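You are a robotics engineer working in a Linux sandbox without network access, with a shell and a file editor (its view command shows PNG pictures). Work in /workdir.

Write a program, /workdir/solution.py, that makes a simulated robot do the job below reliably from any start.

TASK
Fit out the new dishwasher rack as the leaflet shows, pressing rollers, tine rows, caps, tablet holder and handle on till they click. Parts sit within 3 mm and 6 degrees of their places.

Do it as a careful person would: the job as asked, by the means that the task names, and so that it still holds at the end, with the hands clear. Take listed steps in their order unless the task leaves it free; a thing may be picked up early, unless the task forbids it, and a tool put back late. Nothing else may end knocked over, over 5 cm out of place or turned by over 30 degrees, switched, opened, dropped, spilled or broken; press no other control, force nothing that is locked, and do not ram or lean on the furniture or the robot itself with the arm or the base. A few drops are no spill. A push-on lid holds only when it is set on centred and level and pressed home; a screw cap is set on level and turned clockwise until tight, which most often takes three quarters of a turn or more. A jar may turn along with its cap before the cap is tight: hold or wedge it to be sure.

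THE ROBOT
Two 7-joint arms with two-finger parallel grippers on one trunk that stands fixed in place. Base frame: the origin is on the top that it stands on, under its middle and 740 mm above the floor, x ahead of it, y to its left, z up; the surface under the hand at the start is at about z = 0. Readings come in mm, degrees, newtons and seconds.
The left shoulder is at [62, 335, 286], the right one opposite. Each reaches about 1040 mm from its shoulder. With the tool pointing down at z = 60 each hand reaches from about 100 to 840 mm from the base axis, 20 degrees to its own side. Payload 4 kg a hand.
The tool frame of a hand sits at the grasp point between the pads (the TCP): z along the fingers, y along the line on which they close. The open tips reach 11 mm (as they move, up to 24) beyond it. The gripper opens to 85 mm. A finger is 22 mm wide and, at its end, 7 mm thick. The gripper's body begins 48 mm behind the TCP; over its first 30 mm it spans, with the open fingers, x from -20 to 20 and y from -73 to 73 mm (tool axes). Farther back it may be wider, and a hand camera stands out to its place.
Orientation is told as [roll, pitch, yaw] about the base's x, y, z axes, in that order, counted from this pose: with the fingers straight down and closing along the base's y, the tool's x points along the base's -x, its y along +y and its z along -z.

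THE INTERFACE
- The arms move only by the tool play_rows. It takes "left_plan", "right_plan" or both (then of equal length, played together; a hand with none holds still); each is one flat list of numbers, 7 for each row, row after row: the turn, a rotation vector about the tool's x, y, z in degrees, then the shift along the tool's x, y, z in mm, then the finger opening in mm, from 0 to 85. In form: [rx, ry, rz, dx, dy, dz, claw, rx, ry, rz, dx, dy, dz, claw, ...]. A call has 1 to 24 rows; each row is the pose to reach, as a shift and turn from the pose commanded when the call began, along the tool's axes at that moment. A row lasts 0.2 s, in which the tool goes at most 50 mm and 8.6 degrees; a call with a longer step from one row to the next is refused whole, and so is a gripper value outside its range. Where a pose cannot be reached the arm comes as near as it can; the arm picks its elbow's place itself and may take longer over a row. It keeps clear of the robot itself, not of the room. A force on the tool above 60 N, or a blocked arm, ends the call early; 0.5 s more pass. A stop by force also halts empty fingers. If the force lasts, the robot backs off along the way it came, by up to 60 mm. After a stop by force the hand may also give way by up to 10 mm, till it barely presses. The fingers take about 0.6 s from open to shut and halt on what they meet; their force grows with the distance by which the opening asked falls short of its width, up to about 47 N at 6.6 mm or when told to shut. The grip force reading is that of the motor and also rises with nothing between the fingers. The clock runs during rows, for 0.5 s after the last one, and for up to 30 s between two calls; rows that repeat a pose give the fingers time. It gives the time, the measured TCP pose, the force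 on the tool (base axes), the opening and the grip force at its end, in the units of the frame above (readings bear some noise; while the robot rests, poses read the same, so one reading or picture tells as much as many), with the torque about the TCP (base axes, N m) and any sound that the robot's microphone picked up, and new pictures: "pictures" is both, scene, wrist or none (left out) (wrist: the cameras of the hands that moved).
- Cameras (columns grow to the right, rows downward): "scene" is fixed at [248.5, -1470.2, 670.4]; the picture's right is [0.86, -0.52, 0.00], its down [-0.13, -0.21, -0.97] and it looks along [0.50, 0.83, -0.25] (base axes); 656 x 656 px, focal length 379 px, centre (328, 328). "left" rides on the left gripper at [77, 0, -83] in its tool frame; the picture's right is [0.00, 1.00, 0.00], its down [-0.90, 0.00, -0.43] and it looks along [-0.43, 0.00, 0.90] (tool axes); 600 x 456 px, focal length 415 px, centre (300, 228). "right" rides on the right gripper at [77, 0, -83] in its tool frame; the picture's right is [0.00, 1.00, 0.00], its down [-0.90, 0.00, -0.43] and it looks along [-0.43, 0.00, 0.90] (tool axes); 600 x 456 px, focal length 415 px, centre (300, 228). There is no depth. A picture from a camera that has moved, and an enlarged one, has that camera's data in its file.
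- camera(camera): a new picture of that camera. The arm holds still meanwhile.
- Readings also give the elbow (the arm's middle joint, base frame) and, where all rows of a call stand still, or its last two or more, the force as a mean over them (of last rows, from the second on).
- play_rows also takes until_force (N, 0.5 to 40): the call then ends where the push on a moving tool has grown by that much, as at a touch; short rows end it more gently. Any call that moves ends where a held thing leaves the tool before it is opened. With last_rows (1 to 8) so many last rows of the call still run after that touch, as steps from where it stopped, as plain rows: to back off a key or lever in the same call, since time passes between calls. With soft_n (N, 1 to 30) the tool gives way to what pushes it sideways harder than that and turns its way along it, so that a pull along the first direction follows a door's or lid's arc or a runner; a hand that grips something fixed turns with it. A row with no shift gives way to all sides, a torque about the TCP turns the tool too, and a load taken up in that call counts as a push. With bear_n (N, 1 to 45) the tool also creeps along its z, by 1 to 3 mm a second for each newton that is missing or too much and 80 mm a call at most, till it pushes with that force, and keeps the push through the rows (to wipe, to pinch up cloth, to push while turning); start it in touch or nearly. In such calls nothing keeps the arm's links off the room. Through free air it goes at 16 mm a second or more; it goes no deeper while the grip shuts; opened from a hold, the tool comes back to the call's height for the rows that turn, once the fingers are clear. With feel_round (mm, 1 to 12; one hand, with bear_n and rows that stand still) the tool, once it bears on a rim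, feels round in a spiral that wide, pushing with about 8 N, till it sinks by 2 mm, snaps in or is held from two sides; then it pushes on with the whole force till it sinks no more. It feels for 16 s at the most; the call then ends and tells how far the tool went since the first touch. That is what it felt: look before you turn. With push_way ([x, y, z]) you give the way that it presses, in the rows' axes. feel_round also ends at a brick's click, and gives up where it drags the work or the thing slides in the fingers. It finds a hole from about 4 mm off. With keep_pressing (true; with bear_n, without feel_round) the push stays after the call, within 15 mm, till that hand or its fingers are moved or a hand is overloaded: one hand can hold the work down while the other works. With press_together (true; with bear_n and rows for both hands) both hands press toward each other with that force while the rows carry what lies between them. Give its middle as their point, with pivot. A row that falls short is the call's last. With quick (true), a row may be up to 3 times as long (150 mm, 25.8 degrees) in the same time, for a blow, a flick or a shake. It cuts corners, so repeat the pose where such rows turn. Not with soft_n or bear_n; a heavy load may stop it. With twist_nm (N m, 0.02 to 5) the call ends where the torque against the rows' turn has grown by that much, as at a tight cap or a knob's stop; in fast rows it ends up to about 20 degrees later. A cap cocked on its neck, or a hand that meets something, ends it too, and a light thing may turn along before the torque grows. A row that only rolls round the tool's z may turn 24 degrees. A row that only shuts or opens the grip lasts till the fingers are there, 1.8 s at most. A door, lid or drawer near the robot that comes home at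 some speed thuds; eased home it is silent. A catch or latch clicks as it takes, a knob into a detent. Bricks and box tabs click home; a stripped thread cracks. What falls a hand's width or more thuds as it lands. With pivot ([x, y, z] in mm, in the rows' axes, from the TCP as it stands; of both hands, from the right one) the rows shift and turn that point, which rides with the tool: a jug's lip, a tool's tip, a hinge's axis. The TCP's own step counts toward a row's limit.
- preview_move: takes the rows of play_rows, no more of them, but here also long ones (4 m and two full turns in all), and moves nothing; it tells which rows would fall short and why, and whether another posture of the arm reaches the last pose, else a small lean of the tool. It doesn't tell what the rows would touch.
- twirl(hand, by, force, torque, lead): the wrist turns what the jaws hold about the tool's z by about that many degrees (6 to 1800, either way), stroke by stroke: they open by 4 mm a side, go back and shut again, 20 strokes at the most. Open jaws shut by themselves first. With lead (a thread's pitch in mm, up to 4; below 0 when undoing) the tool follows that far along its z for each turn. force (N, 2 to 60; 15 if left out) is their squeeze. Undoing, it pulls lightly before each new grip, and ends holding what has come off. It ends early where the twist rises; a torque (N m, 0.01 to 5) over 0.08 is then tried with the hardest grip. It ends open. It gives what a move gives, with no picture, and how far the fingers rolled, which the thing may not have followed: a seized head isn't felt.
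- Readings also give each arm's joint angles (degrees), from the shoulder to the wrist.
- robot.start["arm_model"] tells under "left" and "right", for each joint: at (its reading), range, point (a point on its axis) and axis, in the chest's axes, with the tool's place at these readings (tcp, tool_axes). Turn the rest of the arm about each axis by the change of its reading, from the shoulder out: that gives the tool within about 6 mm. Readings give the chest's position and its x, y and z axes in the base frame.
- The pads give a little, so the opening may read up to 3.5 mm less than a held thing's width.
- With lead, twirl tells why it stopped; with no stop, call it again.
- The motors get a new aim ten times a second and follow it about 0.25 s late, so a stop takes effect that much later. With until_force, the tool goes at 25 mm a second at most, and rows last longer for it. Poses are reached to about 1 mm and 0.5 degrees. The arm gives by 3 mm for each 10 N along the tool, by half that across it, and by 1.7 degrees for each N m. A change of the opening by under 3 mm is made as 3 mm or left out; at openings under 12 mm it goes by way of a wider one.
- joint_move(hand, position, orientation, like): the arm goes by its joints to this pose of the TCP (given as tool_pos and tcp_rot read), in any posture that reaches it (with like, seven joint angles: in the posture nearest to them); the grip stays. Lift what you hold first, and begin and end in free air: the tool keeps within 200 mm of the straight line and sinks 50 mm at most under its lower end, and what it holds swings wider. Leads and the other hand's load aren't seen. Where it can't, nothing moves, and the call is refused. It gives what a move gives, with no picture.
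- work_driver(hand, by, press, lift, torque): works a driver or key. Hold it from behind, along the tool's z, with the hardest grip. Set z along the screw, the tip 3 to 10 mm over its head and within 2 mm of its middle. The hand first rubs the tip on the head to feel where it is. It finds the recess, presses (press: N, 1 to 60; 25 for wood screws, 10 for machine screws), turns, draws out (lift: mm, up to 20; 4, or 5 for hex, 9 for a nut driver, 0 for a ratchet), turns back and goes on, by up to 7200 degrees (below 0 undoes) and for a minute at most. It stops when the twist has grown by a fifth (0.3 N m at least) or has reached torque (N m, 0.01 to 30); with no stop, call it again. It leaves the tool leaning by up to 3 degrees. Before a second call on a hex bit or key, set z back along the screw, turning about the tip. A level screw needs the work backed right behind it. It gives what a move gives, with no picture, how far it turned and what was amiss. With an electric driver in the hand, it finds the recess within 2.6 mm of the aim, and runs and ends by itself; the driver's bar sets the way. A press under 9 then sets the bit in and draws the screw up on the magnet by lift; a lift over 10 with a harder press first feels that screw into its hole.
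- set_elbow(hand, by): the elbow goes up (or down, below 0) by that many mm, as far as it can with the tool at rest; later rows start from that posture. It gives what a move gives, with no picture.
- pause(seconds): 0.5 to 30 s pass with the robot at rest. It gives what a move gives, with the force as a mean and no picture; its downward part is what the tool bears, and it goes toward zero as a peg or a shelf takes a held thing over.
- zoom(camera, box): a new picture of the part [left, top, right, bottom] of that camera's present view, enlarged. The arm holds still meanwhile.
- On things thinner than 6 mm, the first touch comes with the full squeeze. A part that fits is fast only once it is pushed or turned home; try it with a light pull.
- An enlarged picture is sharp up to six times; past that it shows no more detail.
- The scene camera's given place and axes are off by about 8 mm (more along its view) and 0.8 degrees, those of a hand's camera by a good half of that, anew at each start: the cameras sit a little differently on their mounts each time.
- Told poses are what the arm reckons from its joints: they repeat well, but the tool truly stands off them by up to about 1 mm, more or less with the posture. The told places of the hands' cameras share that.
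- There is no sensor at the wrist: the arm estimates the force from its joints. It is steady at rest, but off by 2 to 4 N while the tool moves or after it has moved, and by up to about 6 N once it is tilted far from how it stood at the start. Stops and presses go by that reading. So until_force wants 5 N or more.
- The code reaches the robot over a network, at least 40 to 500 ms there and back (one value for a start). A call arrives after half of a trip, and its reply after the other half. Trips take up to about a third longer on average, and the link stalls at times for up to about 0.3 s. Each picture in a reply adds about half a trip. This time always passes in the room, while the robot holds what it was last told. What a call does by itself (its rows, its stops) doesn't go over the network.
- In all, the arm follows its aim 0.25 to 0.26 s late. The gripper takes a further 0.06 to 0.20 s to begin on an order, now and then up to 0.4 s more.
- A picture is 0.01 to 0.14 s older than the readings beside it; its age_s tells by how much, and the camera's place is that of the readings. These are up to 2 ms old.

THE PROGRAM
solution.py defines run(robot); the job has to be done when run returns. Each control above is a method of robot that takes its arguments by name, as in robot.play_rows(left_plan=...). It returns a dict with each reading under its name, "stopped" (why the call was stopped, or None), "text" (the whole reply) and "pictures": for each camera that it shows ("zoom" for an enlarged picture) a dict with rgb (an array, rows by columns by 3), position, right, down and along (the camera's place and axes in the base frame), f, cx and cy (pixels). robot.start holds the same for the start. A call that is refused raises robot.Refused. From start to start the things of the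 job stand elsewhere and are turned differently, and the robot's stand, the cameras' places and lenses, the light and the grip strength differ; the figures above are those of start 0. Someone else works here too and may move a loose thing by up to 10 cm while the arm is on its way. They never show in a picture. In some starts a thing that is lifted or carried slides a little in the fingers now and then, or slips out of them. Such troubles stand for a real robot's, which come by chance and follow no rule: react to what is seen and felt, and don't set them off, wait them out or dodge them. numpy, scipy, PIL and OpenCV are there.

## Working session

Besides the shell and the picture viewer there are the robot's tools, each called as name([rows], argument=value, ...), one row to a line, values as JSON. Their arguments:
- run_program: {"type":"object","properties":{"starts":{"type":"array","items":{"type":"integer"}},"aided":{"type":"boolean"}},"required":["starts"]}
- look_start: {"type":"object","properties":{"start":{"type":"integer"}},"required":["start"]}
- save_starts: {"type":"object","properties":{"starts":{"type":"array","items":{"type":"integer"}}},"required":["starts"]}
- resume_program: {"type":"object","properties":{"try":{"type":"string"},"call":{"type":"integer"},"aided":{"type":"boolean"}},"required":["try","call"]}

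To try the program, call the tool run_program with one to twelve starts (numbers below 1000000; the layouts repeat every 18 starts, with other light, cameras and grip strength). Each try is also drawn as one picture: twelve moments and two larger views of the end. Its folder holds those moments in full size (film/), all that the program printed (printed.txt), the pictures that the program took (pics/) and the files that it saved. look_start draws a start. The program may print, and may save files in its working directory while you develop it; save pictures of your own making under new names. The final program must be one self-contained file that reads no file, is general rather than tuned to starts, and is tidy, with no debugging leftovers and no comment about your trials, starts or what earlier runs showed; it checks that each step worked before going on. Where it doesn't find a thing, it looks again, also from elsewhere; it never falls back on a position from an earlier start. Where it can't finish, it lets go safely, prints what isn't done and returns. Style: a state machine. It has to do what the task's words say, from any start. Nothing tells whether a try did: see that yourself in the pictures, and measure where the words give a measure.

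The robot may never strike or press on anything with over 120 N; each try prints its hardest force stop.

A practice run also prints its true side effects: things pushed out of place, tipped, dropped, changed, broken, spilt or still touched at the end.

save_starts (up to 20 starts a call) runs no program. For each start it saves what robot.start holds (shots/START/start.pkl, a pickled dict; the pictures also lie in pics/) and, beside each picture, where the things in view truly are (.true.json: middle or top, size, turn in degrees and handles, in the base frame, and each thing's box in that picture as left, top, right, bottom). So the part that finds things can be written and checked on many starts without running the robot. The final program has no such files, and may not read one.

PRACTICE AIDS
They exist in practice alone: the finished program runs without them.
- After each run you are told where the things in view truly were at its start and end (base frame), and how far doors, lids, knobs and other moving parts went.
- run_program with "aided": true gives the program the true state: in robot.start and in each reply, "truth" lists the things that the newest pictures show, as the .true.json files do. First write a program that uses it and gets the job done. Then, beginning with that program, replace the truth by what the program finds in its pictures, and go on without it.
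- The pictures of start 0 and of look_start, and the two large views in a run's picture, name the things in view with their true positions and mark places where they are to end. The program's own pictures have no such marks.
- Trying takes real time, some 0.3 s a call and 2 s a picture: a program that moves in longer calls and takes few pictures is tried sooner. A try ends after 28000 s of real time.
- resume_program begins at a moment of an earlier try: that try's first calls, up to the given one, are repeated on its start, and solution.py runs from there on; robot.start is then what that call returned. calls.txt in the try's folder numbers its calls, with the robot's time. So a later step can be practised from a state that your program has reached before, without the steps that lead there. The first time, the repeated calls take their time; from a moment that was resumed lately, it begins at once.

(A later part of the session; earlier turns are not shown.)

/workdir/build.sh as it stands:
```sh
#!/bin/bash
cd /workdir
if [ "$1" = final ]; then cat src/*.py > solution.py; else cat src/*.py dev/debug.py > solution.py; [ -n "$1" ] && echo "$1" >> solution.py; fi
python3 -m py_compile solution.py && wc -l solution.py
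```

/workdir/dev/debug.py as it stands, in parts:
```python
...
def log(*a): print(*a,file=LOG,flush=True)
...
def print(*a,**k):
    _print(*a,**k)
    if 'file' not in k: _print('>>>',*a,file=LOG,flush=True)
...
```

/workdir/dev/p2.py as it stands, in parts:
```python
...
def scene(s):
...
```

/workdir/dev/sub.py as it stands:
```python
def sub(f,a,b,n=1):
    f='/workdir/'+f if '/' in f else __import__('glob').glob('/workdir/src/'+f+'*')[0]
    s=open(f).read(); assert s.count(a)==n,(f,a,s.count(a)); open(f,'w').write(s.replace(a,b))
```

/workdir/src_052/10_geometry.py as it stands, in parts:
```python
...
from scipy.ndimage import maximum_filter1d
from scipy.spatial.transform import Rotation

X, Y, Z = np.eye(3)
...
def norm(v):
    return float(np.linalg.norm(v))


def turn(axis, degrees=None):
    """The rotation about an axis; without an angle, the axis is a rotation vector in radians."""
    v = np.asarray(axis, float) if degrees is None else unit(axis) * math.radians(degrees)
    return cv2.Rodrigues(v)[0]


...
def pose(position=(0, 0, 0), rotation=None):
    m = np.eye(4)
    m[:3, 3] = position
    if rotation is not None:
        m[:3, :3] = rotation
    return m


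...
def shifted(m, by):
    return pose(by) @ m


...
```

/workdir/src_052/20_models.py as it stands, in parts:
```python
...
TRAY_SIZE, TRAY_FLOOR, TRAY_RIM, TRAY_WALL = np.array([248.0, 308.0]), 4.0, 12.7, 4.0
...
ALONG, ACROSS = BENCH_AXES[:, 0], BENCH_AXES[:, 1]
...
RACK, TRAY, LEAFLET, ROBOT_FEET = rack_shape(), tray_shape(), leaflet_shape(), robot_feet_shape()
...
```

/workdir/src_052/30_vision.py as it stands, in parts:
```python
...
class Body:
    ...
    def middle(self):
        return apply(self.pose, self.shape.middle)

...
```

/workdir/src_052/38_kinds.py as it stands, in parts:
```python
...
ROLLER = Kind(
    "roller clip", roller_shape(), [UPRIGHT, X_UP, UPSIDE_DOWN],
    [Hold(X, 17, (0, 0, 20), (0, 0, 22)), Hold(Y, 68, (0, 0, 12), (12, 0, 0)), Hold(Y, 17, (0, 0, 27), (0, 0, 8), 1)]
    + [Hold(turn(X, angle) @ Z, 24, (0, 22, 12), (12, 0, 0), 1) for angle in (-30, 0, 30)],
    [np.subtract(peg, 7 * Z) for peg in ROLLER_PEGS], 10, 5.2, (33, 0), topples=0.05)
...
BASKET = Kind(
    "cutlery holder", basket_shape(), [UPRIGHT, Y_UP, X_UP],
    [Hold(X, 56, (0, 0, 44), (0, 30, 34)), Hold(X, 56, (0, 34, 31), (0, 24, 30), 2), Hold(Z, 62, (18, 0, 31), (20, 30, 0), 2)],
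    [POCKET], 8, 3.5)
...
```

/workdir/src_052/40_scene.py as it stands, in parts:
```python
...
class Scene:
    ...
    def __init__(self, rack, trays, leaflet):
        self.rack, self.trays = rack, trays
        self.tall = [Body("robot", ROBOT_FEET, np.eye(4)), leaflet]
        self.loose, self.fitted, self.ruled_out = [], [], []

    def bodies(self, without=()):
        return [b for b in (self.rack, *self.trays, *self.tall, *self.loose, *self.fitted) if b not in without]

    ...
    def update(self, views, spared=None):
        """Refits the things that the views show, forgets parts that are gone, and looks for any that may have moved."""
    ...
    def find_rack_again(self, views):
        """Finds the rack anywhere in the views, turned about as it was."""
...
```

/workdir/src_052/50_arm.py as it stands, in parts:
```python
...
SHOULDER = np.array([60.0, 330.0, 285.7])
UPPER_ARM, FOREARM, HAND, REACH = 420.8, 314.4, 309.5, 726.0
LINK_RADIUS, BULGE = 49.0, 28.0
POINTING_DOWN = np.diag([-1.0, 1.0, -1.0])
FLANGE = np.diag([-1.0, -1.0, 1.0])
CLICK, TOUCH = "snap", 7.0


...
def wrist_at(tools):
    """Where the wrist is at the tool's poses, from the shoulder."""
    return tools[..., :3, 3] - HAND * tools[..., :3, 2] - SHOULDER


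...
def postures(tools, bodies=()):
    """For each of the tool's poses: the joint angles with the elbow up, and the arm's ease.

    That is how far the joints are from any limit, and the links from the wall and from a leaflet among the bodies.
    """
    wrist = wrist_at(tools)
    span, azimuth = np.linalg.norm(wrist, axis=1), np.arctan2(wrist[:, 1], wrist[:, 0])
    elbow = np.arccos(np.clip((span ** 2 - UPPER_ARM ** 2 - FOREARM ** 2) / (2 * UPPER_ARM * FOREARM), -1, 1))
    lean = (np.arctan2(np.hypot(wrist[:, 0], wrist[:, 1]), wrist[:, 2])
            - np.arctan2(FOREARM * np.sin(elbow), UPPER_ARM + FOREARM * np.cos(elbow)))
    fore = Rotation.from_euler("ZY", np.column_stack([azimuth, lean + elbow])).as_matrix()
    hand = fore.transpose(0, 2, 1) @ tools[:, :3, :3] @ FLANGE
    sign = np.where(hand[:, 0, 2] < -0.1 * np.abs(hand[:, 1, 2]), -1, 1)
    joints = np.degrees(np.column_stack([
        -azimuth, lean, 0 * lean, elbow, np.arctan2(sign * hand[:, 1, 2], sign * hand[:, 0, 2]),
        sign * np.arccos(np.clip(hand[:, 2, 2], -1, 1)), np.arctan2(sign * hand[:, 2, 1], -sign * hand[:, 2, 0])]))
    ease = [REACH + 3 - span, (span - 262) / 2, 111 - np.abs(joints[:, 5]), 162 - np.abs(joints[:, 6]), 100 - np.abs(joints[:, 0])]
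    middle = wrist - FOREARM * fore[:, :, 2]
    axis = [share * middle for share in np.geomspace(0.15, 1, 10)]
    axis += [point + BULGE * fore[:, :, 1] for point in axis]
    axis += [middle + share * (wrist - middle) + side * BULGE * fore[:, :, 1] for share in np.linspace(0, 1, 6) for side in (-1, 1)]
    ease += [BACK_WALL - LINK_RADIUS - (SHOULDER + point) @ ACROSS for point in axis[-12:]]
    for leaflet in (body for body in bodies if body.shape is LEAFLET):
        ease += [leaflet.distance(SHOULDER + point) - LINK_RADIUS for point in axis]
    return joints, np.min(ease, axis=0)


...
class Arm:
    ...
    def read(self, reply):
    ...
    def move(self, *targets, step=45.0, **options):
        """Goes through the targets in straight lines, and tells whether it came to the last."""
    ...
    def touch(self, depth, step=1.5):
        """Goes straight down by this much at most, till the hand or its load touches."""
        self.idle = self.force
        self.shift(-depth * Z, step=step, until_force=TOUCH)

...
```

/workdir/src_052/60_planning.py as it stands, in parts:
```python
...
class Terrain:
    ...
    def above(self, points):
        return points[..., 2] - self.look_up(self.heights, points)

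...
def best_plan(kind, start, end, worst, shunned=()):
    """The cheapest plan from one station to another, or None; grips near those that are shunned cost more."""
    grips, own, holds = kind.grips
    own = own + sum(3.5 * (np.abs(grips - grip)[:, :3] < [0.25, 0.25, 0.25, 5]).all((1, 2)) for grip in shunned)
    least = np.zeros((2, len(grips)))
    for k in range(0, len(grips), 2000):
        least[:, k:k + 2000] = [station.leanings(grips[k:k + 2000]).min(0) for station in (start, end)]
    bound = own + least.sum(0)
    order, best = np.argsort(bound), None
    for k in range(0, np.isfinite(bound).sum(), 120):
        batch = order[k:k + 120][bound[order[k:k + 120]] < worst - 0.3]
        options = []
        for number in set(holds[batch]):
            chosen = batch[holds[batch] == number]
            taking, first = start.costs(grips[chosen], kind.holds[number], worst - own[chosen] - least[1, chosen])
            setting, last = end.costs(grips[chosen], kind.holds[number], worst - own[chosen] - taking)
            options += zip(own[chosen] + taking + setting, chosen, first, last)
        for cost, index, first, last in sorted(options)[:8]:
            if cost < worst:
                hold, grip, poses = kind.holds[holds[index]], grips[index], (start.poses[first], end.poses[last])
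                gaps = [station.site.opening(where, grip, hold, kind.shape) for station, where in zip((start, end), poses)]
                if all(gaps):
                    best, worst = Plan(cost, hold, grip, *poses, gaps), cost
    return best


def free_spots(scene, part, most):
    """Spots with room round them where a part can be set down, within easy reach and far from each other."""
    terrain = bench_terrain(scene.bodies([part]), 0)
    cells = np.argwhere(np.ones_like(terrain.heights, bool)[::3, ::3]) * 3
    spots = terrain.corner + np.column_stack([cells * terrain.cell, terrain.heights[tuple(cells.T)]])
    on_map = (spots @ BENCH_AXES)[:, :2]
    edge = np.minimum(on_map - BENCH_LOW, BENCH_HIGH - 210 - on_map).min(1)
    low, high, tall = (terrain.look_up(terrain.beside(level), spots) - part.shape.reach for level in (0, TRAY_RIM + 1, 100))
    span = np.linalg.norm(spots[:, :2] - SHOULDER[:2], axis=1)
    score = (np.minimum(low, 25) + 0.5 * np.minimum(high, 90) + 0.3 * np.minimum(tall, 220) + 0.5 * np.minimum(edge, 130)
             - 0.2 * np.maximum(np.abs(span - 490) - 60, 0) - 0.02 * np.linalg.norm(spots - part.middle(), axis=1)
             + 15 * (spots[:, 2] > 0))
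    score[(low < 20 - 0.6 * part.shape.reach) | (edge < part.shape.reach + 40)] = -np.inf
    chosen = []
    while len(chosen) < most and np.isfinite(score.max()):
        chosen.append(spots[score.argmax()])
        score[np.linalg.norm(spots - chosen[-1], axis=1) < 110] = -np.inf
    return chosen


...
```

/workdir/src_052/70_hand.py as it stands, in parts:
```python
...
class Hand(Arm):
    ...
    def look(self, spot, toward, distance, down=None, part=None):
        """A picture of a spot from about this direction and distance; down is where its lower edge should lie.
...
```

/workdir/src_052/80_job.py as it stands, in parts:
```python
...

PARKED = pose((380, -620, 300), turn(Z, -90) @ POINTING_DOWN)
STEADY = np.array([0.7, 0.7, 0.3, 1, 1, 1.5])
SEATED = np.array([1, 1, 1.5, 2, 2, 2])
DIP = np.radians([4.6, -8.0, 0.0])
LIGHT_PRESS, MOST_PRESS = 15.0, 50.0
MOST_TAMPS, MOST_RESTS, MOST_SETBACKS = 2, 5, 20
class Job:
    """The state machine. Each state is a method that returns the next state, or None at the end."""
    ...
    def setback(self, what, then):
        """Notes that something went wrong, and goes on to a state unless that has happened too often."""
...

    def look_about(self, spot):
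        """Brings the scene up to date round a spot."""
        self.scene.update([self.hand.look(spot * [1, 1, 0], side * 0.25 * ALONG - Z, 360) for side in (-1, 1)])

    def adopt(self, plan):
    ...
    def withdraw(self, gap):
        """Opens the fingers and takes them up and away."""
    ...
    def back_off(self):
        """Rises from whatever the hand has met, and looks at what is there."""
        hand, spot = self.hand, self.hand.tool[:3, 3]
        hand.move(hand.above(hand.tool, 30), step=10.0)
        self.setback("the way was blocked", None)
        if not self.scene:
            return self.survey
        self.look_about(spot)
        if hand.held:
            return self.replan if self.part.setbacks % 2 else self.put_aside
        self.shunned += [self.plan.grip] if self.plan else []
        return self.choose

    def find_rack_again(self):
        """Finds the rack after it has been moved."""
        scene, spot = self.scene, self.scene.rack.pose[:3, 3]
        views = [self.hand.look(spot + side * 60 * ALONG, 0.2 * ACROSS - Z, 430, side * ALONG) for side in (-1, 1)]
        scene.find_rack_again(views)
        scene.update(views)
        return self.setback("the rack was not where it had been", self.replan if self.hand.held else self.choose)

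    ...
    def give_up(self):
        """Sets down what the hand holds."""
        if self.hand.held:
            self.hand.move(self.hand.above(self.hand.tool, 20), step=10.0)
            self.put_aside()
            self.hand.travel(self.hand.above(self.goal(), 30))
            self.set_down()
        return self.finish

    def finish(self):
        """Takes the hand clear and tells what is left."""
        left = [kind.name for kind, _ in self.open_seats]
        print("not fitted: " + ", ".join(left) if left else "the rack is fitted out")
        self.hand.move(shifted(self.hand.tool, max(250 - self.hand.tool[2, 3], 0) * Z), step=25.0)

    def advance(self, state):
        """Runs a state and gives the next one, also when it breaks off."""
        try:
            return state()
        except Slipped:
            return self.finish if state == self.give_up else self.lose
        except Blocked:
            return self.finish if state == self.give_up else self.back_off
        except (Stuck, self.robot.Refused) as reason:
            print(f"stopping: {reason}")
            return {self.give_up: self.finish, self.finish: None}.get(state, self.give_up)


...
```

```bash
cd /workdir && cat dev/debug.py; echo ------; cat dev/resume.py; echo ------; cat dev/y5.py; echo -----; cat dev/lib.py; grep -n camera runs/053_start154/calls.txt | awk '{print NR, $0}' | sed -n 34,50p
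```

```text
# ======== debug
import pickle, time, traceback, sys
np.set_printoptions(precision=1,suppress=True,linewidth=200)
DEG=np.array([1,1,1,57.3,57.3,57.3])
LOG=open('log.txt','w')
def log(*a): print(*a,file=LOG,flush=True)
_print=print
def print(*a,**k):
    _print(*a,**k)
    if 'file' not in k: _print('>>>',*a,file=LOG,flush=True)
class Spy:
    def __init__(s,r): s.r=r; s.n=0; s.truth=None; s.start=r.start; s.Refused=r.Refused; s.t=0
    def __getattr__(s,k):
        f=getattr(s.r,k)
        def g(**kw):
            try: rep=f(**kw)
            except s.Refused as e: log('    REFUSED',k,e,{a:np.array(b) for a,b in kw.items() if a in('position','orientation','like')},getattr(s,'j',0)); raise
            s.n+=1; s.t=rep.get('t',s.t)
            if rep.get('truth'): s.truth=rep['truth']
            if k!='camera' and 'left_tool_pos' in rep:
                ex={a:b for a,b in rep.items() if (' ' in a and 'joint' not in a and 'chest' not in a and 'so far' not in a and 'mean f' not in a and 'stopped in' not in a and 'allow' not in a) or a in('heard','stopped') and b}
                log('    #%d %s %s n=%d p%s F%s w%.1f/%.0f %s'%(s.n,k[:4],({a:b for a,b in kw.items() if 'plan' not in a} or '') if k!='joint_move' else '',len(kw.get('left_plan',()))//7,np.array(rep['left_tool_pos']),np.array(rep['left_wrist_force']),rep['left_finger_gap'],rep['left_grip_force'],ex or ''))
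                j=np.array(rep['left_joint angles']); s.j=j
                if k=='joint_move' and np.abs(j-kw['like']).max()>40: log('      UNLIKE',j,np.array(kw['like']))
                if JOB and JOB[0].scene:
                    el=np.array(rep['left_elbow']); d=JOB[0].scene.tall[-1].distance(SHOULDER+np.linspace(.1,1,20)[:,None]*(el-SHOULDER)).min()
                    if d<62 or abs(j[2])>45 and j[1]>45: log('      LINK %.0f j%s'%(d,j))
            elif k=='camera': log('    #%d camera'%s.n)
            return rep
        return g
def nm(b): return getattr(b.kind,'name',b.kind)
_fit=fit
def fit(views,bodies,others=(),reaches=(3.0,1.2,0.6),calibrate=False):
    _fit(views,bodies,others,reaches,calibrate)
    caller=sys._getframe(1).f_code.co_name
    if caller=='refit': caller=sys._getframe(2).f_code.co_name
    if caller=='tried' and bodies[0].in_hand: caller='held'
    if caller=='tried' and bodies[0].kind=='rack': caller='follow'
    if caller=='follow' and reaches==(10,4) or caller=='held' and sys._getframe(2).f_code.co_name!='has_slid': return
    if caller in('fitted',) or (caller=='tried' and sys._getframe(3).f_code.co_name!='inspect' and sys._getframe(4).f_code.co_name!='inspect' and sys._getframe(5).f_code.co_name!='inspect'): return
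    for b in bodies:
        if caller=='update' and b.support>.7: continue
        ex=''
        if caller=='tried': ex='z%s hol %s'%(b.pose[:3,2],np.array([(1 if m[3] else -1)*h*100 for v in views for m in b.shape.marks for h in [v.unevenness(b,m,[])] if h is not None]))
        log('      fit %s %s sup %.2f n%d d%s at%s %s'%(caller,nm(b),b.support,b.seen,difference(b.pose,b.anchor)*DEG,b.middle(),ex))
def desc(kind,p):
    if not p: return 'NONE'
    a,b=p.start@p.grip,p.end@p.grip
    f=lambda t:'%d%s/%d'%(angle_between(t[:3,2],-Z),'u' if t[2,0]>0 else 'd',abs(np.degrees(np.arcsin(t[2,1]))))
    return '%s%.1f h%d %s>%s g%d,%d part-in-tool %s pick %s place %s'%('S' if p.is_seating else 'r%d:'%kind.nearest_rest(p.end)[0],p.cost,kind.holds.index(p.hold),f(a),f(b),p.start_gap,p.end_gap,apply(inverse(p.grip),p.hold.middle),a[:3,3],b[:3,3])
_picture=Hand.picture
def picture(self):
    v=_picture(self); v.n=self.robot.n; v.gap=self.width; SEEN.append(v); return v
Hand.picture=picture
SEEN=[]; JOB=[]
def lite(b): return None if b is None else (nm(b),b.pose,b.in_hand)
def run(robot):
    robot=Spy(robot); job=Job(robot); JOB.append(job); state=job.park; t0=time.process_time(); R=[]
    if ONLY: job.open_seats=[s for s in job.open_seats if s[0] in ONLY]
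    try:
        while state:
            name=state.__name__; log('== %s  #%d t=%.0f cpu=%.0f'%(name,robot.n,robot.t,time.process_time()-t0))
            held=job.hand.held
            state=job.advance(state)
            if name=="prepare" and state==job.grasp: log("   plan",desc(job.kind,job.plan))
            if (name=='judge' or name=='press_on' and state==job.release) and job.hand.held: log('   off goal',name[0],difference(job.hand.tool,job.goal())*DEG,job.hand.heard)
            if name=='survey' and job.scene: log('   cam',difference(job.hand.camera.mount,job.hand.camera.told)*DEG,job.hand.camera.lens,[(nm(b)[-4:],round(b.support,2)) for b in job.scene.bodies() ])
            if name in('inspect','verify','count') and robot.truth and job.part:
                T=robot.truth['things'] if isinstance(robot.truth,dict) else robot.truth
                t=min(T,key=lambda t:norm(job.part.middle()-t['centre'])); log('   truth',t['name'],job.part.middle()-t['centre'],t['tilt'],'mine %.0f'%angle_between(job.part.pose[:3,2],Z),t['foot_top_z'])
            if job.scene:
                c=job.hand.camera
                R.append(dict(state=name,n=robot.n,views=[(v.n,v.gap,v.tool) for v in SEEN],cam=(c.told,c.mount,c.lens,c.cast),loose=[lite(b) for b in job.scene.loose],fitted=[lite(b) for b in job.scene.fitted],big=[lite(b) for b in [job.scene.rack,*job.scene.trays,*job.scene.tall]],held=lite(job.hand.held or held),part=lite(job.part),seats=len(job.open_seats)))
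                pickle.dump(R,open('rec.pkl','wb'))
            del SEEN[:]
            if STOP and len(job.open_seats)<=STOP or robot.n>MAXN: break
    except Exception:
        log(traceback.format_exc()); _print(traceback.format_exc()[-700:])
STOP=0; ONLY=None; MAXN=1e9
TWIST=0
_release=Job.release; TW=[]
def release(self):
    if TWIST and self.kind is DIVIDER and len(TW)<2:
        TW.append(1); h=self.hand; p=(h.tool@h.held.pose)[:3,3]
        h.move(pose(p,turn(Z,TWIST*(-1)**len(TW)))@pose(-p)@h.tool,step=5.0)
        nxt=_release(self); return nxt if len(TW)==1 else self.count
    return _release(self)
Job.release=release
TRACK=0
_ease=Job.ease_in
def ease_in(self):
    if not TRACK: return _ease(self)
    h=self.hand; _move=h.move; r0=self.scene.rack.pose.copy()
    def move(*a,**k):
        ok=_move(*a,**k); v=h.picture(); S=self.scene
        r=Body('rack',RACK,ease_in.last,NUDGED); _fit([v],[r],[*S.tall,*S.loose,*S.fitted],(4,1.5,.6)); ease_in.last=r.pose
        b=copy.copy(h.held); b.expect(b.pose,GRIPPED); v.foreground[1]=b; _fit([v],[b],S.near(h.tool[:3,3],0),(2,.6))
        rel=inverse(r.pose@self.open_seats[0][1] if not self.kind.host else r.pose@self.host.seat@self.open_seats[0][1])@h.tool@b.pose
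        log('   track rack',(difference(inverse(r0)@r.pose,np.eye(4))*DEG)[[0,1,5]],'part in seat',rel[:3,3],rel[2,:2]*57.3,'slip',difference(b.pose,h.held.pose)*DEG,'tool err',(r0[:3,:3].T@(h.tool@h.held.pose-a[-1]@h.held.pose)[:3,3]))
        return ok
    ease_in.last=r0; h.move=move
    try: return _ease(self)
    finally: del h.move
Job.ease_in=ease_in
_has_slid=Hand.has_slid
def has_slid(self,view,hold):
    before=self.held.anchor; r=_has_slid(self,view,hold); T=self.robot.truth
    if T:
        T=T['things'] if isinstance(T,dict) else T; m=self.held.shape.middle
        a,b=apply(self.tool@before,m),apply(self.tool@self.held.pose,m); t=min(T,key=lambda t:norm(b-t['centre']))
        if r or 2.5<norm(b-t['centre'])<15 and t['name']!='tine row': log('   SLID' if r else '   MISSED',t['name'],'before',a-t['centre'],'after',b-t['centre'],'tilt',t['tilt'],'mine %.0f'%angle_between((self.tool@self.held.pose)[:3,2],Z))
    return r
Hand.has_slid=has_slid
_spill=View.spill
def spill(self,b,o):
    r=_spill(self,b,o)
    if b.support>o.support+.1: log('   SPILL',nm(b),'own %.0f foreign %.0f'%r,'sup %.2f>%.2f n %d>%d'%(o.support,b.support,o.seen,b.seen),difference(b.pose,o.pose)*DEG)
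    return r
View.spill=spill
_vault=Hand.vault
def vault(self,end,legs):
    r=_vault(self,end,legs); J=np.linspace(self.joints,end,legs+1)[1:-1]
    log('    VAULT',self.joints,end,'leans',np.array([a[1]-b[1][1] for a,b in zip(J,r)]),'j2',np.array([b[1][1] for b in r]),'lack',self.lack(np.array([t for t,_ in r]),HEADROOM).max()); return r
Hand.vault=vault
------

KINDS={k.name:k for k in LEAFLET_ORDER}
BIG={'rack':RACK,'tray':TRAY,'robot':ROBOT_FEET,'leaflet':LEAFLET}
def body(l):
    if l is None: return None
    n,p,h=l; k=KINDS.get(n); b=Body(k or n,k.shape if k else BIG[n],p,GRIPPED if h else LOOSE,h); b.is_sure=True; return b
def restore(robot,name,n):
    robot=Spy(robot); pic=robot.camera(camera='left'); robot.start=dict(robot.start); robot.start['pictures']=pic['pictures']
    r=[r for r in pickle.load(open(f'/workdir/runs/{name}/rec.pkl','rb')) if r['n']<=n][-1]
    job=Job(robot); JOB.append(job); h=job.hand; c=h.camera; c.told,c.mount,c.lens,c.cast=r['cam']
    big=[body(b) for b in r['big']]; S=Scene(big[0],[b for b in big if b.kind=='tray'],big[-1]); S.loose=[body(b) for b in r['loose']]; S.fitted=[body(b) for b in r['fitted']]
    for b in S.fitted: b.seat=inverse(S.rack.pose)@b.pose
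    job.scene=h.scene=S; h.held=body(r['held']); job.part=body(r['part']); return job
def tracker(job):
    h=job.hand; S=job.scene; r0=S.rack.pose.copy(); last=[r0]
    def track(what=''):
        v=h.picture()
        r=Body('rack',RACK,last[0],NUDGED); _fit([v],[r],[*S.tall,*S.loose,*S.fitted],(4,1.5,.6)); last[0]=r.pose
        b=copy.copy(h.held); b.expect(b.pose,GRIPPED); v.foreground[1]=b; _fit([v],[b],S.near(h.tool[:3,3],0),(2,.6))
        rel=inverse(r.pose@job.open_seats[0][1])@h.tool@b.pose; rel0=inverse(r0@job.open_seats[0][1])@h.tool@h.held.pose
        print(what,'rack',(difference(inverse(r0)@r.pose,np.eye(4))*DEG)[[0,1,5]],'in seat',rel[:3,3],rel[2,:2]*57.3,'slip',difference(b.pose,h.held.pose)*DEG,'by tool',rel0[:3,3],rel0[2,:2]*57.3,'F',r0[:3,:3].T@h.force,h.width)
    return track
------
_run=run
def run(robot):
    job=restore(robot,NAME,CALL); S=job.scene; job.hand.held=None
    r=[r for r in pickle.load(open(f'/workdir/runs/{NAME}/rec.pkl','rb')) if r['n']<=CALL][-1]
    for b,s in zip(S.fitted,job.open_seats): job.taken_seats[b]=s
    job.open_seats=job.open_seats[-r['seats']:]
    job.park=getattr(job,STATE)
    global Job,Spy
    spy=job.robot; Spy=lambda r:spy; Job=lambda r:job
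    _run(robot)
-----
import glob as _g
for f in sorted(_g.glob('/workdir/src/*.py'))+['/workdir/dev/util.py']: exec(compile(open(f).read(),f,'exec'))
def truths(P):
    T={}
    for p in P:
        for t in p['truth'] or []:
            if not any(n==t['name'] and norm(np.subtract(c,t['centre']))<6 for n,c in T): T[t['name'],tuple(t['centre'])]=t
    return list(T.values())
def load(s):
    m,P=pickle.load(open(f'/workdir/data/survey{s}.pkl','rb')); cam=Camera(m); V=[View(p,cam,85) for p in P]; cam.balance(V[:4]); return cam,V,truths(P)
DEG=np.array([1,1,1,57.3,57.3,57.3])
def loadbig(s):
    cam,V,T=load(s); m,tools,r,tr,lf=pickle.load(open(f'/workdir/data/big{s}.pkl','rb')); cam.mount=m
    for v,t in zip(V,tools): v.tool=t
    return cam,V,T,Body('rack',RACK,r,STANDING),[Body('tray',TRAY,p,STANDING) for p in tr],Body('leaflet',LEAFLET,lf,STANDING)
KINDS={k.name:k for k in LEAFLET_ORDER}
BIG={'rack':RACK,'tray':TRAY,'robot':ROBOT_FEET,'leaflet':LEAFLET}
def body(l):
    if l is None: return None
    n,p,h=l; k=KINDS.get(n); return Body(k or n,k.shape if k else BIG[n],p,LOOSE,h)
class Run:
    def __init__(s,name):
        s.dir=sorted(_g.glob(f'/workdir/runs/{name}*'))[-1]; s.R=pickle.load(open(s.dir+'/rec.pkl','rb'))
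        s.files=sorted(_g.glob(s.dir+'/pics/*_left.png'),key=lambda f:int(f.split('/')[-1].split('_')[0]))[1:]
        ns=[int(l.split('#')[1].split()[0]) for l in open(s.dir+'/log.txt') if l.strip().endswith('camera')]
        s.file=dict(zip(ns,s.files[-len(ns):]))
    def rec(s,n): return [r for r in s.R if any(v[0]==n for v in r['views'])][0]
    def load(s,r):
        if isinstance(r,int): r=s.rec(r)
        c=Camera(r['cam'][0]); c.mount,c.lens,c.cast=r['cam'][1:]
        V=[]
        for n,gap,tool in r['views']:
            f=s.file[n]; j=json.load(open(f[:-3]+'json')); j['rgb']=cv2.imread(f)[...,::-1]
            v=View(j,c,gap); v.tool=tool; v.n=n; v.gap=gap; V.append(v)
        big=[body(b) for b in r['big']]; S=Scene(big[0],[b for b in big if b.kind=='tray'],big[-1]); S.loose=[body(b) for b in r['loose']]; S.fitted=[body(b) for b in r['fitted']]
        for b in S.fitted: b.seat=inverse(S.rack.pose)@b.pose
        part=body(r['part'])
        for b in S.loose+S.fitted:
            if part and b.kind is part.kind and np.allclose(b.pose,part.pose): part=b
        return V,S,part,body(r['held'])
34 249:249 545.7 s camera
35 253:253 556.0 s camera
36 257:257 579.2 s camera
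37 269:269 608.9 s camera
38 279:279 629.8 s camera
39 286:286 645.2 s camera
40 292:292 660.9 s camera
41 302:302 677.8 s camera
42 309:309 693.1 s camera
43 315:315 709.0 s camera
44 325:325 725.3 s camera
45 332:332 740.7 s camera
46 338:338 763.4 s camera
47 348:348 779.5 s camera
48 355:355 794.9 s camera
49 361:361 815.3 s camera
50 371:371 830.7 s camera
```

```bash
cd /workdir && sed -n 286,303p runs/053_start154/calls.txt; cp solution.py /tmp/final_053.py; cp solution.py dev/final_053.py; cat > solution.py <<'E'
def run(robot):
    print(robot.start["text"])
    for dz in (0,):
        r=robot.play_rows(left_plan=[0,0,0,0,0,0,85]*2); print(r["text"])
    robot.camera(camera="left"); robot.zoom(camera="scene", box=[0,180,300,480])
E
```

```text
286 645.2 s camera
287 650.6 s play_rows
288 653.2 s joint_move
289 656.3 s joint_move
290 659.1 s joint_move
291 660.6 s play_rows
292 660.9 s camera
293 662.4 s play_rows
294 664.4 s play_rows
295 665.4 s play_rows
296 666.5 s play_rows
297 668.3 s play_rows
298 670.9 s play_rows
299 672.3 s play_rows
300 675.8 s joint_move
301 677.5 s play_rows
302 677.8 s camera
303 679.5 s play_rows
```

resume_program(try="053_start154", call=295, aided=true)

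```text
start 154: the program ran to its end; ended at 668 s after 3 calls; force stops 0; side effects: none; picture: runs/054_start154/film.png
truly, at the start (base frame, mm): wire rack frame middle [501.0, 337.0, 44.0], turned 49.0 degrees; cutlery holder middle [657.0, 528.0, 35.0], turned 46.0 degrees; cutlery divider middle [715.0, 589.0, 45.0], turned 46.0 degrees; tine row middle [371.0, -10.0, 30.0], turned 45.0 degrees; tine row middle [334.0, 26.0, 30.0], turned 45.0 degrees; tine row middle [298.0, 63.0, 30.0], turned 45.0 degrees; tine row middle [261.0, 100.0, 30.0], turned 45.0 degrees; rack handle middle [198.0, 127.0, 15.0], turned 45.0 degrees; roller clip middle [759.0, 411.0, 21.0], turned 46.0 degrees; roller clip middle [797.0, 451.0, 21.0], turned 46.0 degrees; roller clip middle [836.0, 490.0, 21.0], turned 46.0 degrees; roller clip middle [921.0, 595.0, 9.0], turned -102.0 degrees; prong cap middle [374.0, 141.0, 11.0], turned -139.0 degrees; prong cap middle [302.0, 196.0, 11.0], turned -101.0 degrees; prong cap middle [342.0, 154.0, 11.0], turned -31.0 degrees; prong cap middle [319.0, 240.0, 11.0], turned -154.0 degrees
truly, at the end (base frame, mm): wire rack frame middle [502.0, 339.0, 44.0], turned 49.0 degrees; cutlery holder middle [710.0, 472.0, 35.0], turned 46.0 degrees; cutlery divider middle [715.0, 589.0, 45.0], turned 46.0 degrees; tine row middle [371.0, -10.0, 30.0], turned 45.0 degrees; tine row middle [334.0, 26.0, 30.0], turned 45.0 degrees; tine row middle [298.0, 63.0, 30.0], turned 45.0 degrees; tine row middle [261.0, 100.0, 30.0], turned 45.0 degrees; rack handle middle [198.0, 127.0, 15.0], turned 45.0 degrees; roller clip middle [450.0, 182.0, 19.0], turned 49.0 degrees; roller clip middle [351.0, 269.0, 19.0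], turned 49.0 degrees; roller clip middle [650.0, 411.0, 19.0], turned -131.0 degrees; roller clip middle [250.0, -134.0, 9.0], turned -30.0 degrees; prong cap middle [374.0, 141.0, 11.0], turned -139.0 degrees; prong cap middle [302.0, 196.0, 11.0], turned -101.0 degrees; prong cap middle [342.0, 154.0, 11.0], turned -31.0 degrees; prong cap middle [210.0, 186.0, 11.0], turned -100.0 degrees
t: 665.4
left_tool_pos: [247.4, -138.3, 101.4]
left_tcp_rot: [0.1, -37.4, 60.0]
left_wrist_force: [0.3, -0.5, -2.2]
left_torque: [0.24, 0.01, 0.02]
left_finger_gap: 76.4
left_grip_force: 0.1
left_joint angles: [81.1, 59.6, -0.9, 59.1, 22.8, 92.2, 32.8]
left_elbow: [122.0, -28.0, 499.0]
left hand out of reach, approached as far as the arm can: row 1 (row 1: the arm would meet the other arm; short by 4.0 mm and 0.0 degrees)
right_tool_pos: [380.6, -619.5, 299.9]
right_tcp_rot: [-0.1, 0.1, -89.7]
right_wrist_force: [0.3, -1.2, -0.1]
right_torque: [0.12, 0.1, -0.13]
right_finger_gap: 85.3
right_grip_force: 0.1
right_joint angles: [-15.8, 19.5, 37.3, 87.5, -12.0, 77.2, 144.5]
right_elbow: [197.0, -376.1, 680.9]
left joints allow a turn about the tool's z of: [40.0, -30.0]
chest position: [-0.1, 0.1, 286.0]
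chest axes: [[1.0, 0.0, 0.0], [0.0, 1.0, 0.0], [0.0, 0.0, 1.0]]
t: 666.9
left_tool_pos: [247.4, -138.2, 101.3]
left_tcp_rot: [0.1, -37.4, 60.0]
left_wrist_force: [0.2, -0.5, -2.2]
left_mean force: [0.22, -0.55, -2.22]
left_torque: [0.26, -0.03, 0.03]
left_finger_gap: 85.3
left_grip_force: 0.1
left_joint angles: [81.1, 59.6, -0.9, 59.1, 22.8, 92.2, 32.8]
left_elbow: [122.0, -28.0, 499.0]
right_tool_pos: [380.7, -619.5, 299.9]
right_tcp_rot: [-0.1, 0.1, -89.7]
right_wrist_force: [-0.1, -1.1, -0.1]
right_mean force: [0.1, -1.1, -0.16]
right_torque: [0.09, 0.08, -0.13]
right_finger_gap: 85.3
right_grip_force: 0.1
right_joint angles: [-15.8, 19.5, 37.3, 87.5, -12.0, 77.2, 144.5]
right_elbow: [197.0, -376.1, 680.9]
left joints allow a turn about the tool's z of: [40.0, -30.0]
chest position: [-0.1, 0.1, 286.0]
chest axes: [[1.0, 0.0, 0.0], [0.0, 1.0, 0.0], [0.0, 0.0, 1.0]]
```

```bash
cd /workdir && ./build.sh final && grep -n "ROBOT_FEET\|^BENCH\|^BACK_WALL\|^PALM\|^ALONG\|ACROSS =" -A1 src/20_models.py src/35_finding.py src/30_vision.py src/10_geometry.py | head -50; cat > /tmp/g.py <<'E'
exec(open('/workdir/dev/lib.py').read())
tool=pose([247.4,-138.3,101.4],Rotation.from_euler('xyz',[0.1,-37.4,60],degrees=True).as_matrix()@POINTING_DOWN)
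def seg(p,a,b):
    a,b=np.array(a,float),np.array(b,float); t=np.clip((p-a)@(b-a)/((b-a)@(b-a)),0,1); return norm(p-a-t*(b-a))
w=SHOULDER+wrist_at(tool); print(w, postures(tool[None]))
for s in (0,.2,.4,.6,.8):
    p=w+s*HAND*tool[:3,2]; print(s,p,seg(p,[60,-330,0],[60,-330,286]),seg(p,[60,-330,286],[197,-376,681]))
E
python3 /tmp/g.py; grep -h -o "would meet[a-z ]*" runs/*/log.txt | sort | uniq -c; grep -l "would meet the other" runs/*/log.txt
```

```text
2309 solution.py
src/20_models.py:11:BENCH_AXES = turn(Z, 45)
src/20_models.py:12:ALONG, ACROSS = BENCH_AXES[:, 0], BENCH_AXES[:, 1]
src/20_models.py:13:BENCH_LOW, BENCH_HIGH, BACK_WALL = np.array([0.0, -350.0]), np.array([1300.0, 330.0]), 430.0
src/20_models.py-14-
--
src/20_models.py:214:RACK, TRAY, LEAFLET, ROBOT_FEET = rack_shape(), tray_shape(), leaflet_shape(), robot_feet_shape()
src/20_models.py:215:PALM_POINTS = palm_shape().skin.astype(np.float32)
[ 153.88 -301.37  347.27] (array([[81.54, 59.57,  0.  , 59.24, 22.12, 91.99, 33.04]]), array([18.46]))
0 [ 153.88 -301.37  347.27] 115.70108269900825 78.51102095777532
0.2 [ 172.58 -268.75  298.1 ] 128.7319479778745 121.91626278916104
0.4 [ 191.29 -236.14  248.92] 161.38640752149757 165.59078574194172
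0.6 [ 209.99 -203.53  199.75] 196.19526065111395 214.3173399776348
0.8 [ 228.7  -170.91  150.57] 231.87627331056018 268.52701187691446
     21 would meet the other arm
runs/026_start7/log.txt
```

```bash
cd /workdir && cat > dev/ends.py <<'E'
import sys,glob,cv2,numpy as np
ims=[]
for d in sorted(glob.glob(f'/workdir/runs/{sys.argv[1]}_start*'),key=lambda d:int(d.split('start')[-1])):
    f=sorted(glob.glob(d+'/pics/*_left.png'),key=lambda f:int(f.split('/')[-1].split('_')[0]))[-int(sys.argv[2]) if len(sys.argv)>2 else -1]
    im=cv2.imread(f); cv2.putText(im,d.split('start')[-1],(5,22),0,.8,(0,0,255),2); ims.append(im)
while len(ims)%3: ims.append(np.zeros_like(ims[0]))
cv2.imwrite('/tmp/s.png',np.vstack([np.hstack(ims[i:i+3]) for i in range(0,len(ims),3)]))
E
python3 dev/ends.py 053
```

```text
(no output)
```

View /tmp/s.png

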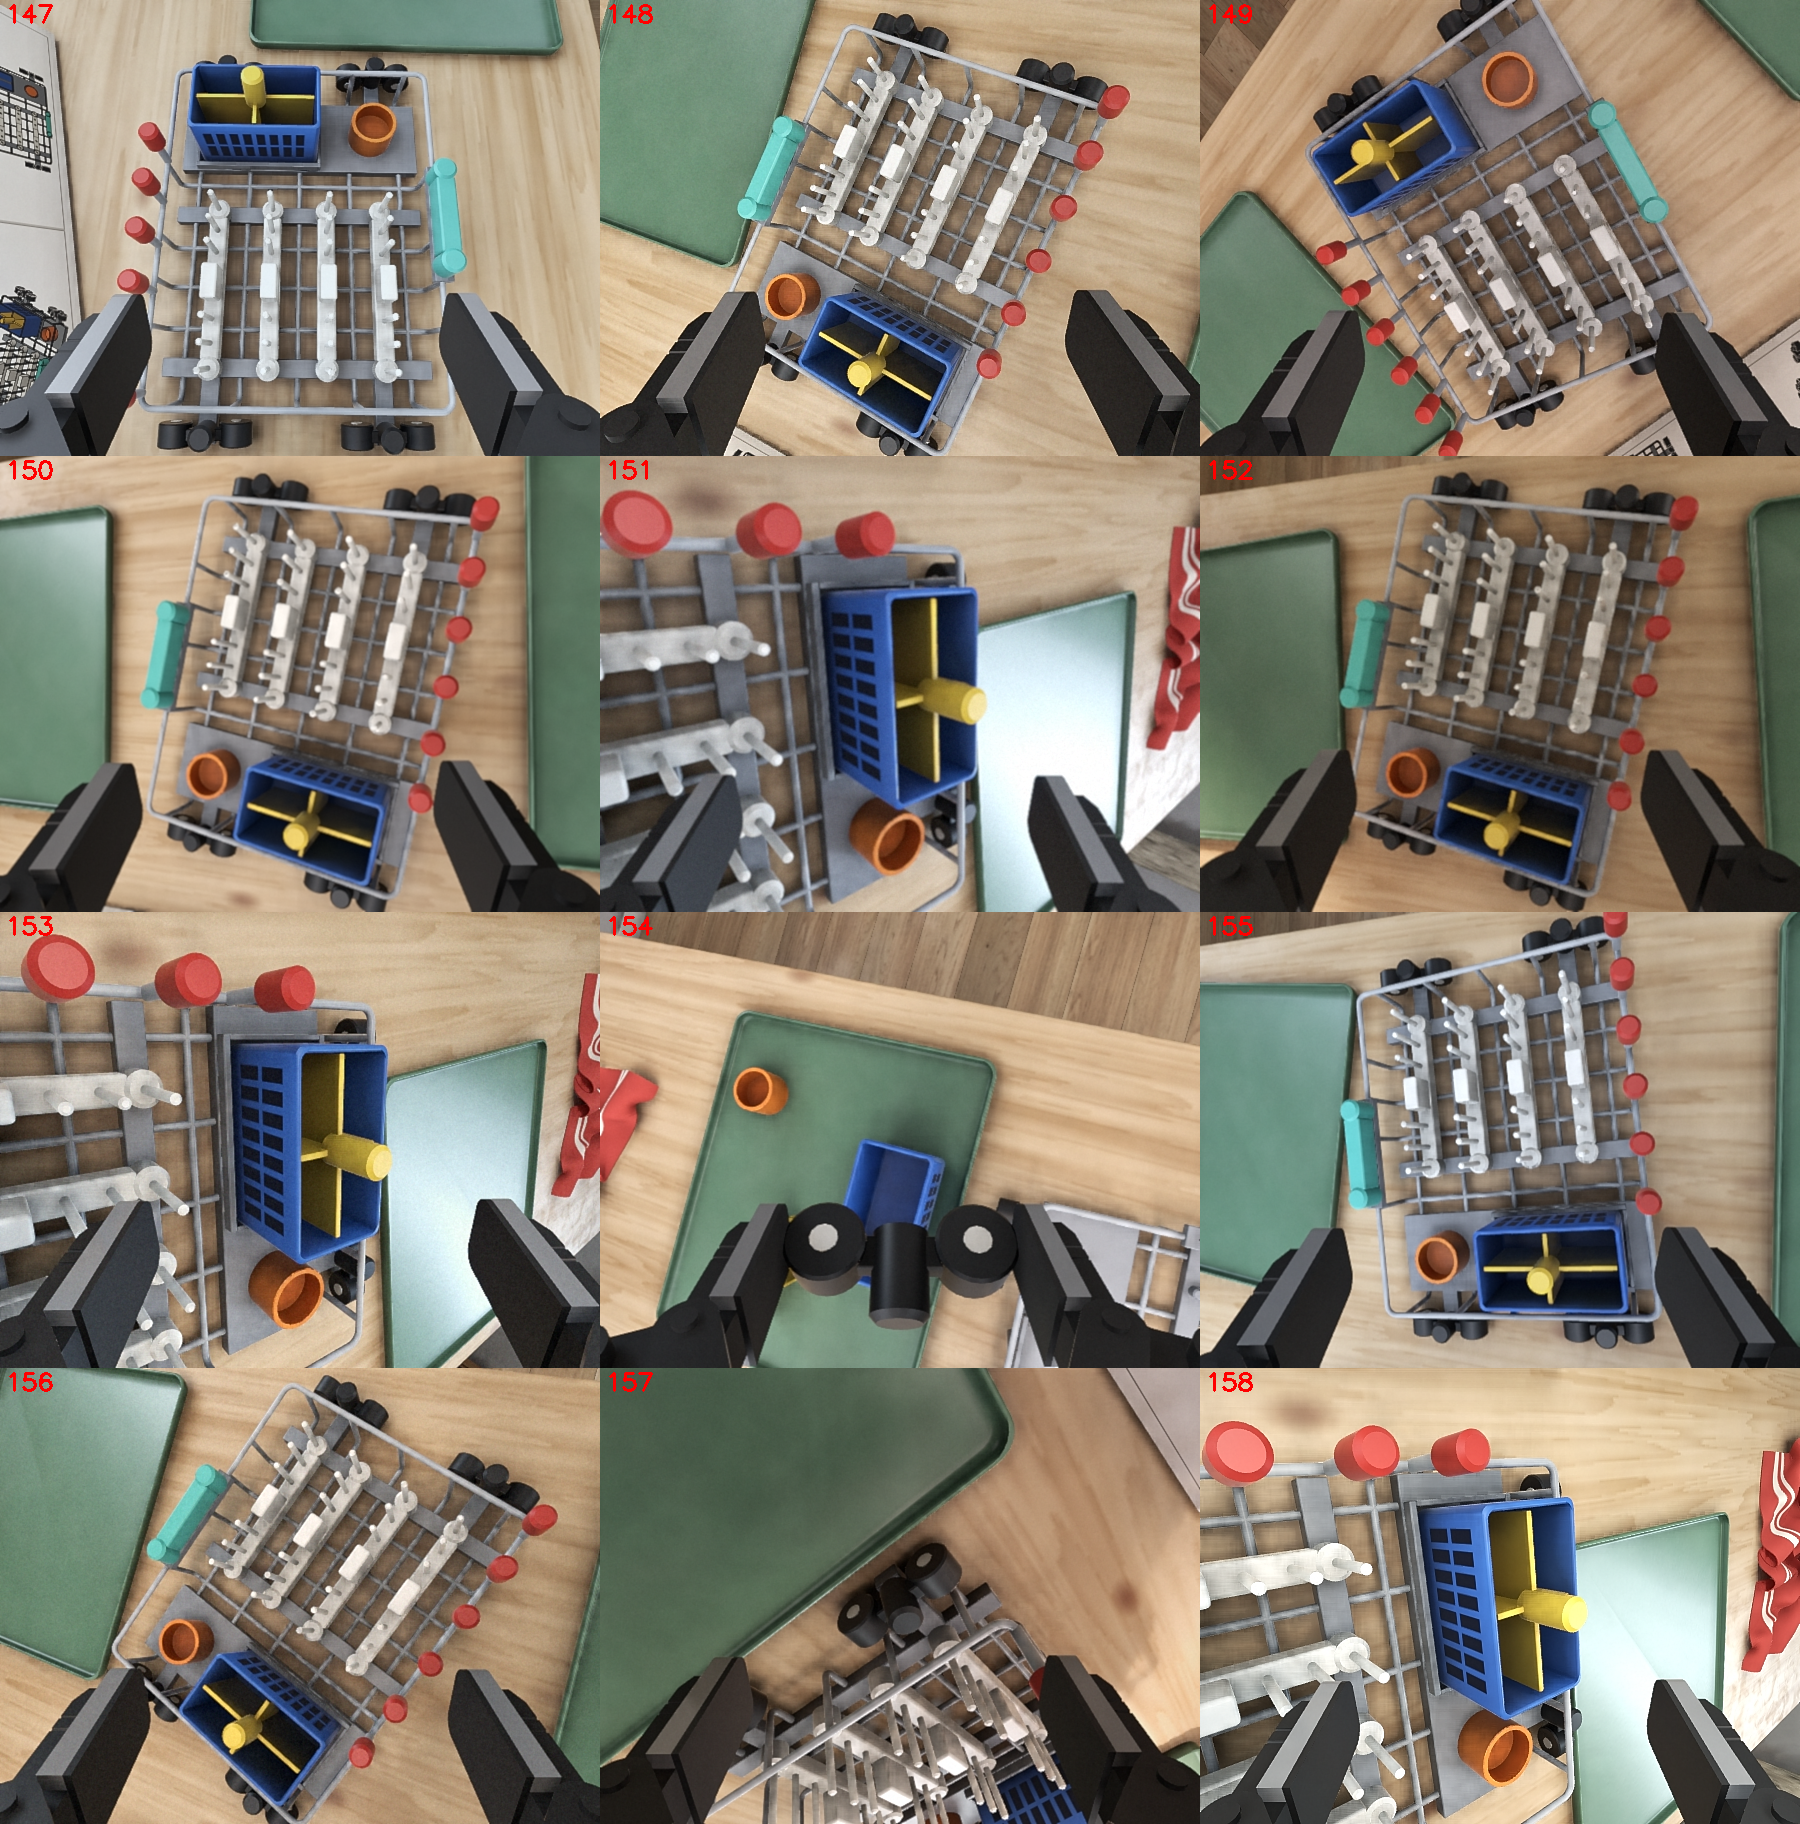

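```bash
cd /workdir && cat dev/sub.py && cat > /tmp/e.py <<'E'
exec(open('dev/sub.py').read())
sub('10','''from scipy.spatial.transform import Rotation
''','''from scipy.spatial.distance import cdist
from scipy.spatial.transform import Rotation
''')
sub('50','''CLICK, TOUCH = "snap", 7.0
''','''PARKED = pose((380, -620, 300), turn(Z, -90) @ POINTING_DOWN)
PARKED_JOINTS = np.array([(60, -330, 0), (60, -330, 286), (200, -375, 680), (380, -620, 610)])
PARKED_ARM = np.linspace(PARKED_JOINTS[:-1], PARKED_JOINTS[1:], 9).reshape(-1, 3)
CLICK, TOUCH = "snap", 7.0
''')
sub('50','''    That is how far the joints are from any limit, and the links from the wall and from a leaflet among the bodies.
''','''    That is how far the joints are from any limit, and the links from the wall, the other arm and a leaflet among the bodies.
''')
sub('50','''    for leaflet in (body for body in bodies if body.shape is LEAFLET):
''','''    ease += [cdist(tools[:, :3, 3] - back * tools[:, :3, 2], PARKED_ARM).min(1) - 2.4 * LINK_RADIUS for back in (HAND / 2, HAND)]
    for leaflet in (body for body in bodies if body.shape is LEAFLET):
''')
sub('80','''PARKED = pose((380, -620, 300), turn(Z, -90) @ POINTING_DOWN)
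''','')
sub('40','''        self.loose, self.fitted, self.ruled_out = [], [], []
''','''        self.loose, self.fitted, self.ruled_out, self.blocked_spots = [], [], [], []
''')
sub('60','''             + 15 * (spots[:, 2] > 0))
''','''             + 15 * (spots[:, 2] > 0) - sum(100 * (np.linalg.norm(spots - spot, axis=1) < 110) for spot in scene.blocked_spots))
''')
sub('60','''    own = own + sum(3.5 * (np.abs(grips - grip)[:, :3] < [0.25, 0.25, 0.25, 5]).all((1, 2)) for grip in shunned)
''','''    for unlike in (np.abs(grips - grip)[:, :3] for grip in shunned):
        own = own + 3.0 * (unlike < [0.25, 0.25, 0.25, 5]).all((1, 2)) + 1.0 * (unlike < [0.5, 0.5, 0.5, 25]).all((1, 2))
''')
sub('80','''    def look_about(self, spot):
        """Brings the scene up to date round a spot."""
        self.scene.update([self.hand.look(spot * [1, 1, 0], side * 0.25 * ALONG - Z, 360) for side in (-1, 1)])
''','''    def wide_views(self, spot):
        """Pictures that between them show what is round a spot, past whatever the hand holds."""
        return [self.hand.look(spot + side * 60 * ALONG, 0.2 * ACROSS - Z, 430, side * ALONG) for side in (-1, 1)]

    def look_about(self, spot):
        """Brings the scene up to date round a spot."""
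        if self.hand.held:
            self.scene.update(self.wide_views(spot * [1, 1, 0]))
        else:
            self.scene.update([self.hand.look(spot * [1, 1, 0], side * 0.25 * ALONG - Z, 360) for side in (-1, 1)])
''')
sub('80','''        scene, spot = self.scene, self.scene.rack.pose[:3, 3]
        views = [self.hand.look(spot + side * 60 * ALONG, 0.2 * ACROSS - Z, 430, side * ALONG) for side in (-1, 1)]
        scene.find_rack_again(views)
        scene.update(views)
''','''        views = self.wide_views(self.scene.rack.pose[:3, 3])
        self.scene.find_rack_again(views)
        self.scene.update(views)
''')
sub('80','''        hand.move(hand.above(hand.tool, 30), step=10.0)
        self.setback("the way was blocked", None)
''','''        hand.move(hand.above(hand.tool, 30), step=10.0)
        if hand.held and not self.plan.is_seating:
            self.scene.blocked_spots.append(self.plan.end[:3, 3])
        self.setback("the way was blocked", None)
''')
sub('80','''        """Sets down what the hand holds."""
''','''        """Sets down what the hand holds, on a free spot."""
''')
sub('80','''    def finish(self):
''','''    def let_go(self):
        """Lowers what the hand holds till it rests on something, and leaves it there."""
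        self.hand.touch(self.hand.tool[2, 3], 5.0)
        self.withdraw(self.plan.end_gap)
        return self.finish

    def finish(self):
''')
sub('80','''            return self.finish if state == self.give_up else self.lose
        except Blocked:
            return self.finish if state == self.give_up else self.back_off
''','''            return self.lose
        except Blocked:
            return self.let_go if state == self.give_up else self.back_off
''')
sub('80','''{self.give_up: self.finish, self.finish: None}''','''{self.give_up: self.let_go, self.let_go: self.finish, self.finish: None}''')
E
python3 /tmp/e.py && python3 /tmp/g.py | head -1 && cat > dev/blk.py <<'E'

# force: the first set-down spot lies under the basket, which is believed 80 mm off
_free=free_spots; _survey=Job.survey; TRUE=[]
def survey(self):
    nxt=_survey(self)
    if self.scene:
        b=[b for b in self.scene.loose if b.kind is BASKET][0]; TRUE.append(b.middle()*[1,1,0]+TRAY_FLOOR*Z); b.pose=shifted(b.pose,100*ACROSS)
        lying=[p for p in self.scene.loose if p.kind is ROLLER and p.pose[2,2]<.7]
        for p in self.scene.loose:
            if p.kind is ROLLER and p not in lying: p.setbacks=40
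    return nxt
Job.survey=survey
def free_spots(scene,part,most):
    r=_free(scene,part,most) if len(scene.blocked_spots)>=FORCE else [TRUE[0]]
    log('   spots',np.array(r).round().tolist(),'basket',[b.middle() for b in scene.loose if b.kind is BASKET]); return r
E
./build.sh && cat dev/blk.py >> solution.py && echo "STOP=17; FORCE=1" >> solution.py
```

```text
def sub(f,a,b,n=1):
    f='/workdir/'+f if '/' in f else __import__('glob').glob('/workdir/src/'+f+'*')[0]
    s=open(f).read(); assert s.count(a)==n,(f,a,s.count(a)); open(f,'w').write(s.replace(a,b))
[ 153.88 -301.37  347.27] (array([[81.54, 59.57,  0.  , 59.24, 22.12, 91.99, 33.04]]), array([-37.33]))
2454 solution.py
```

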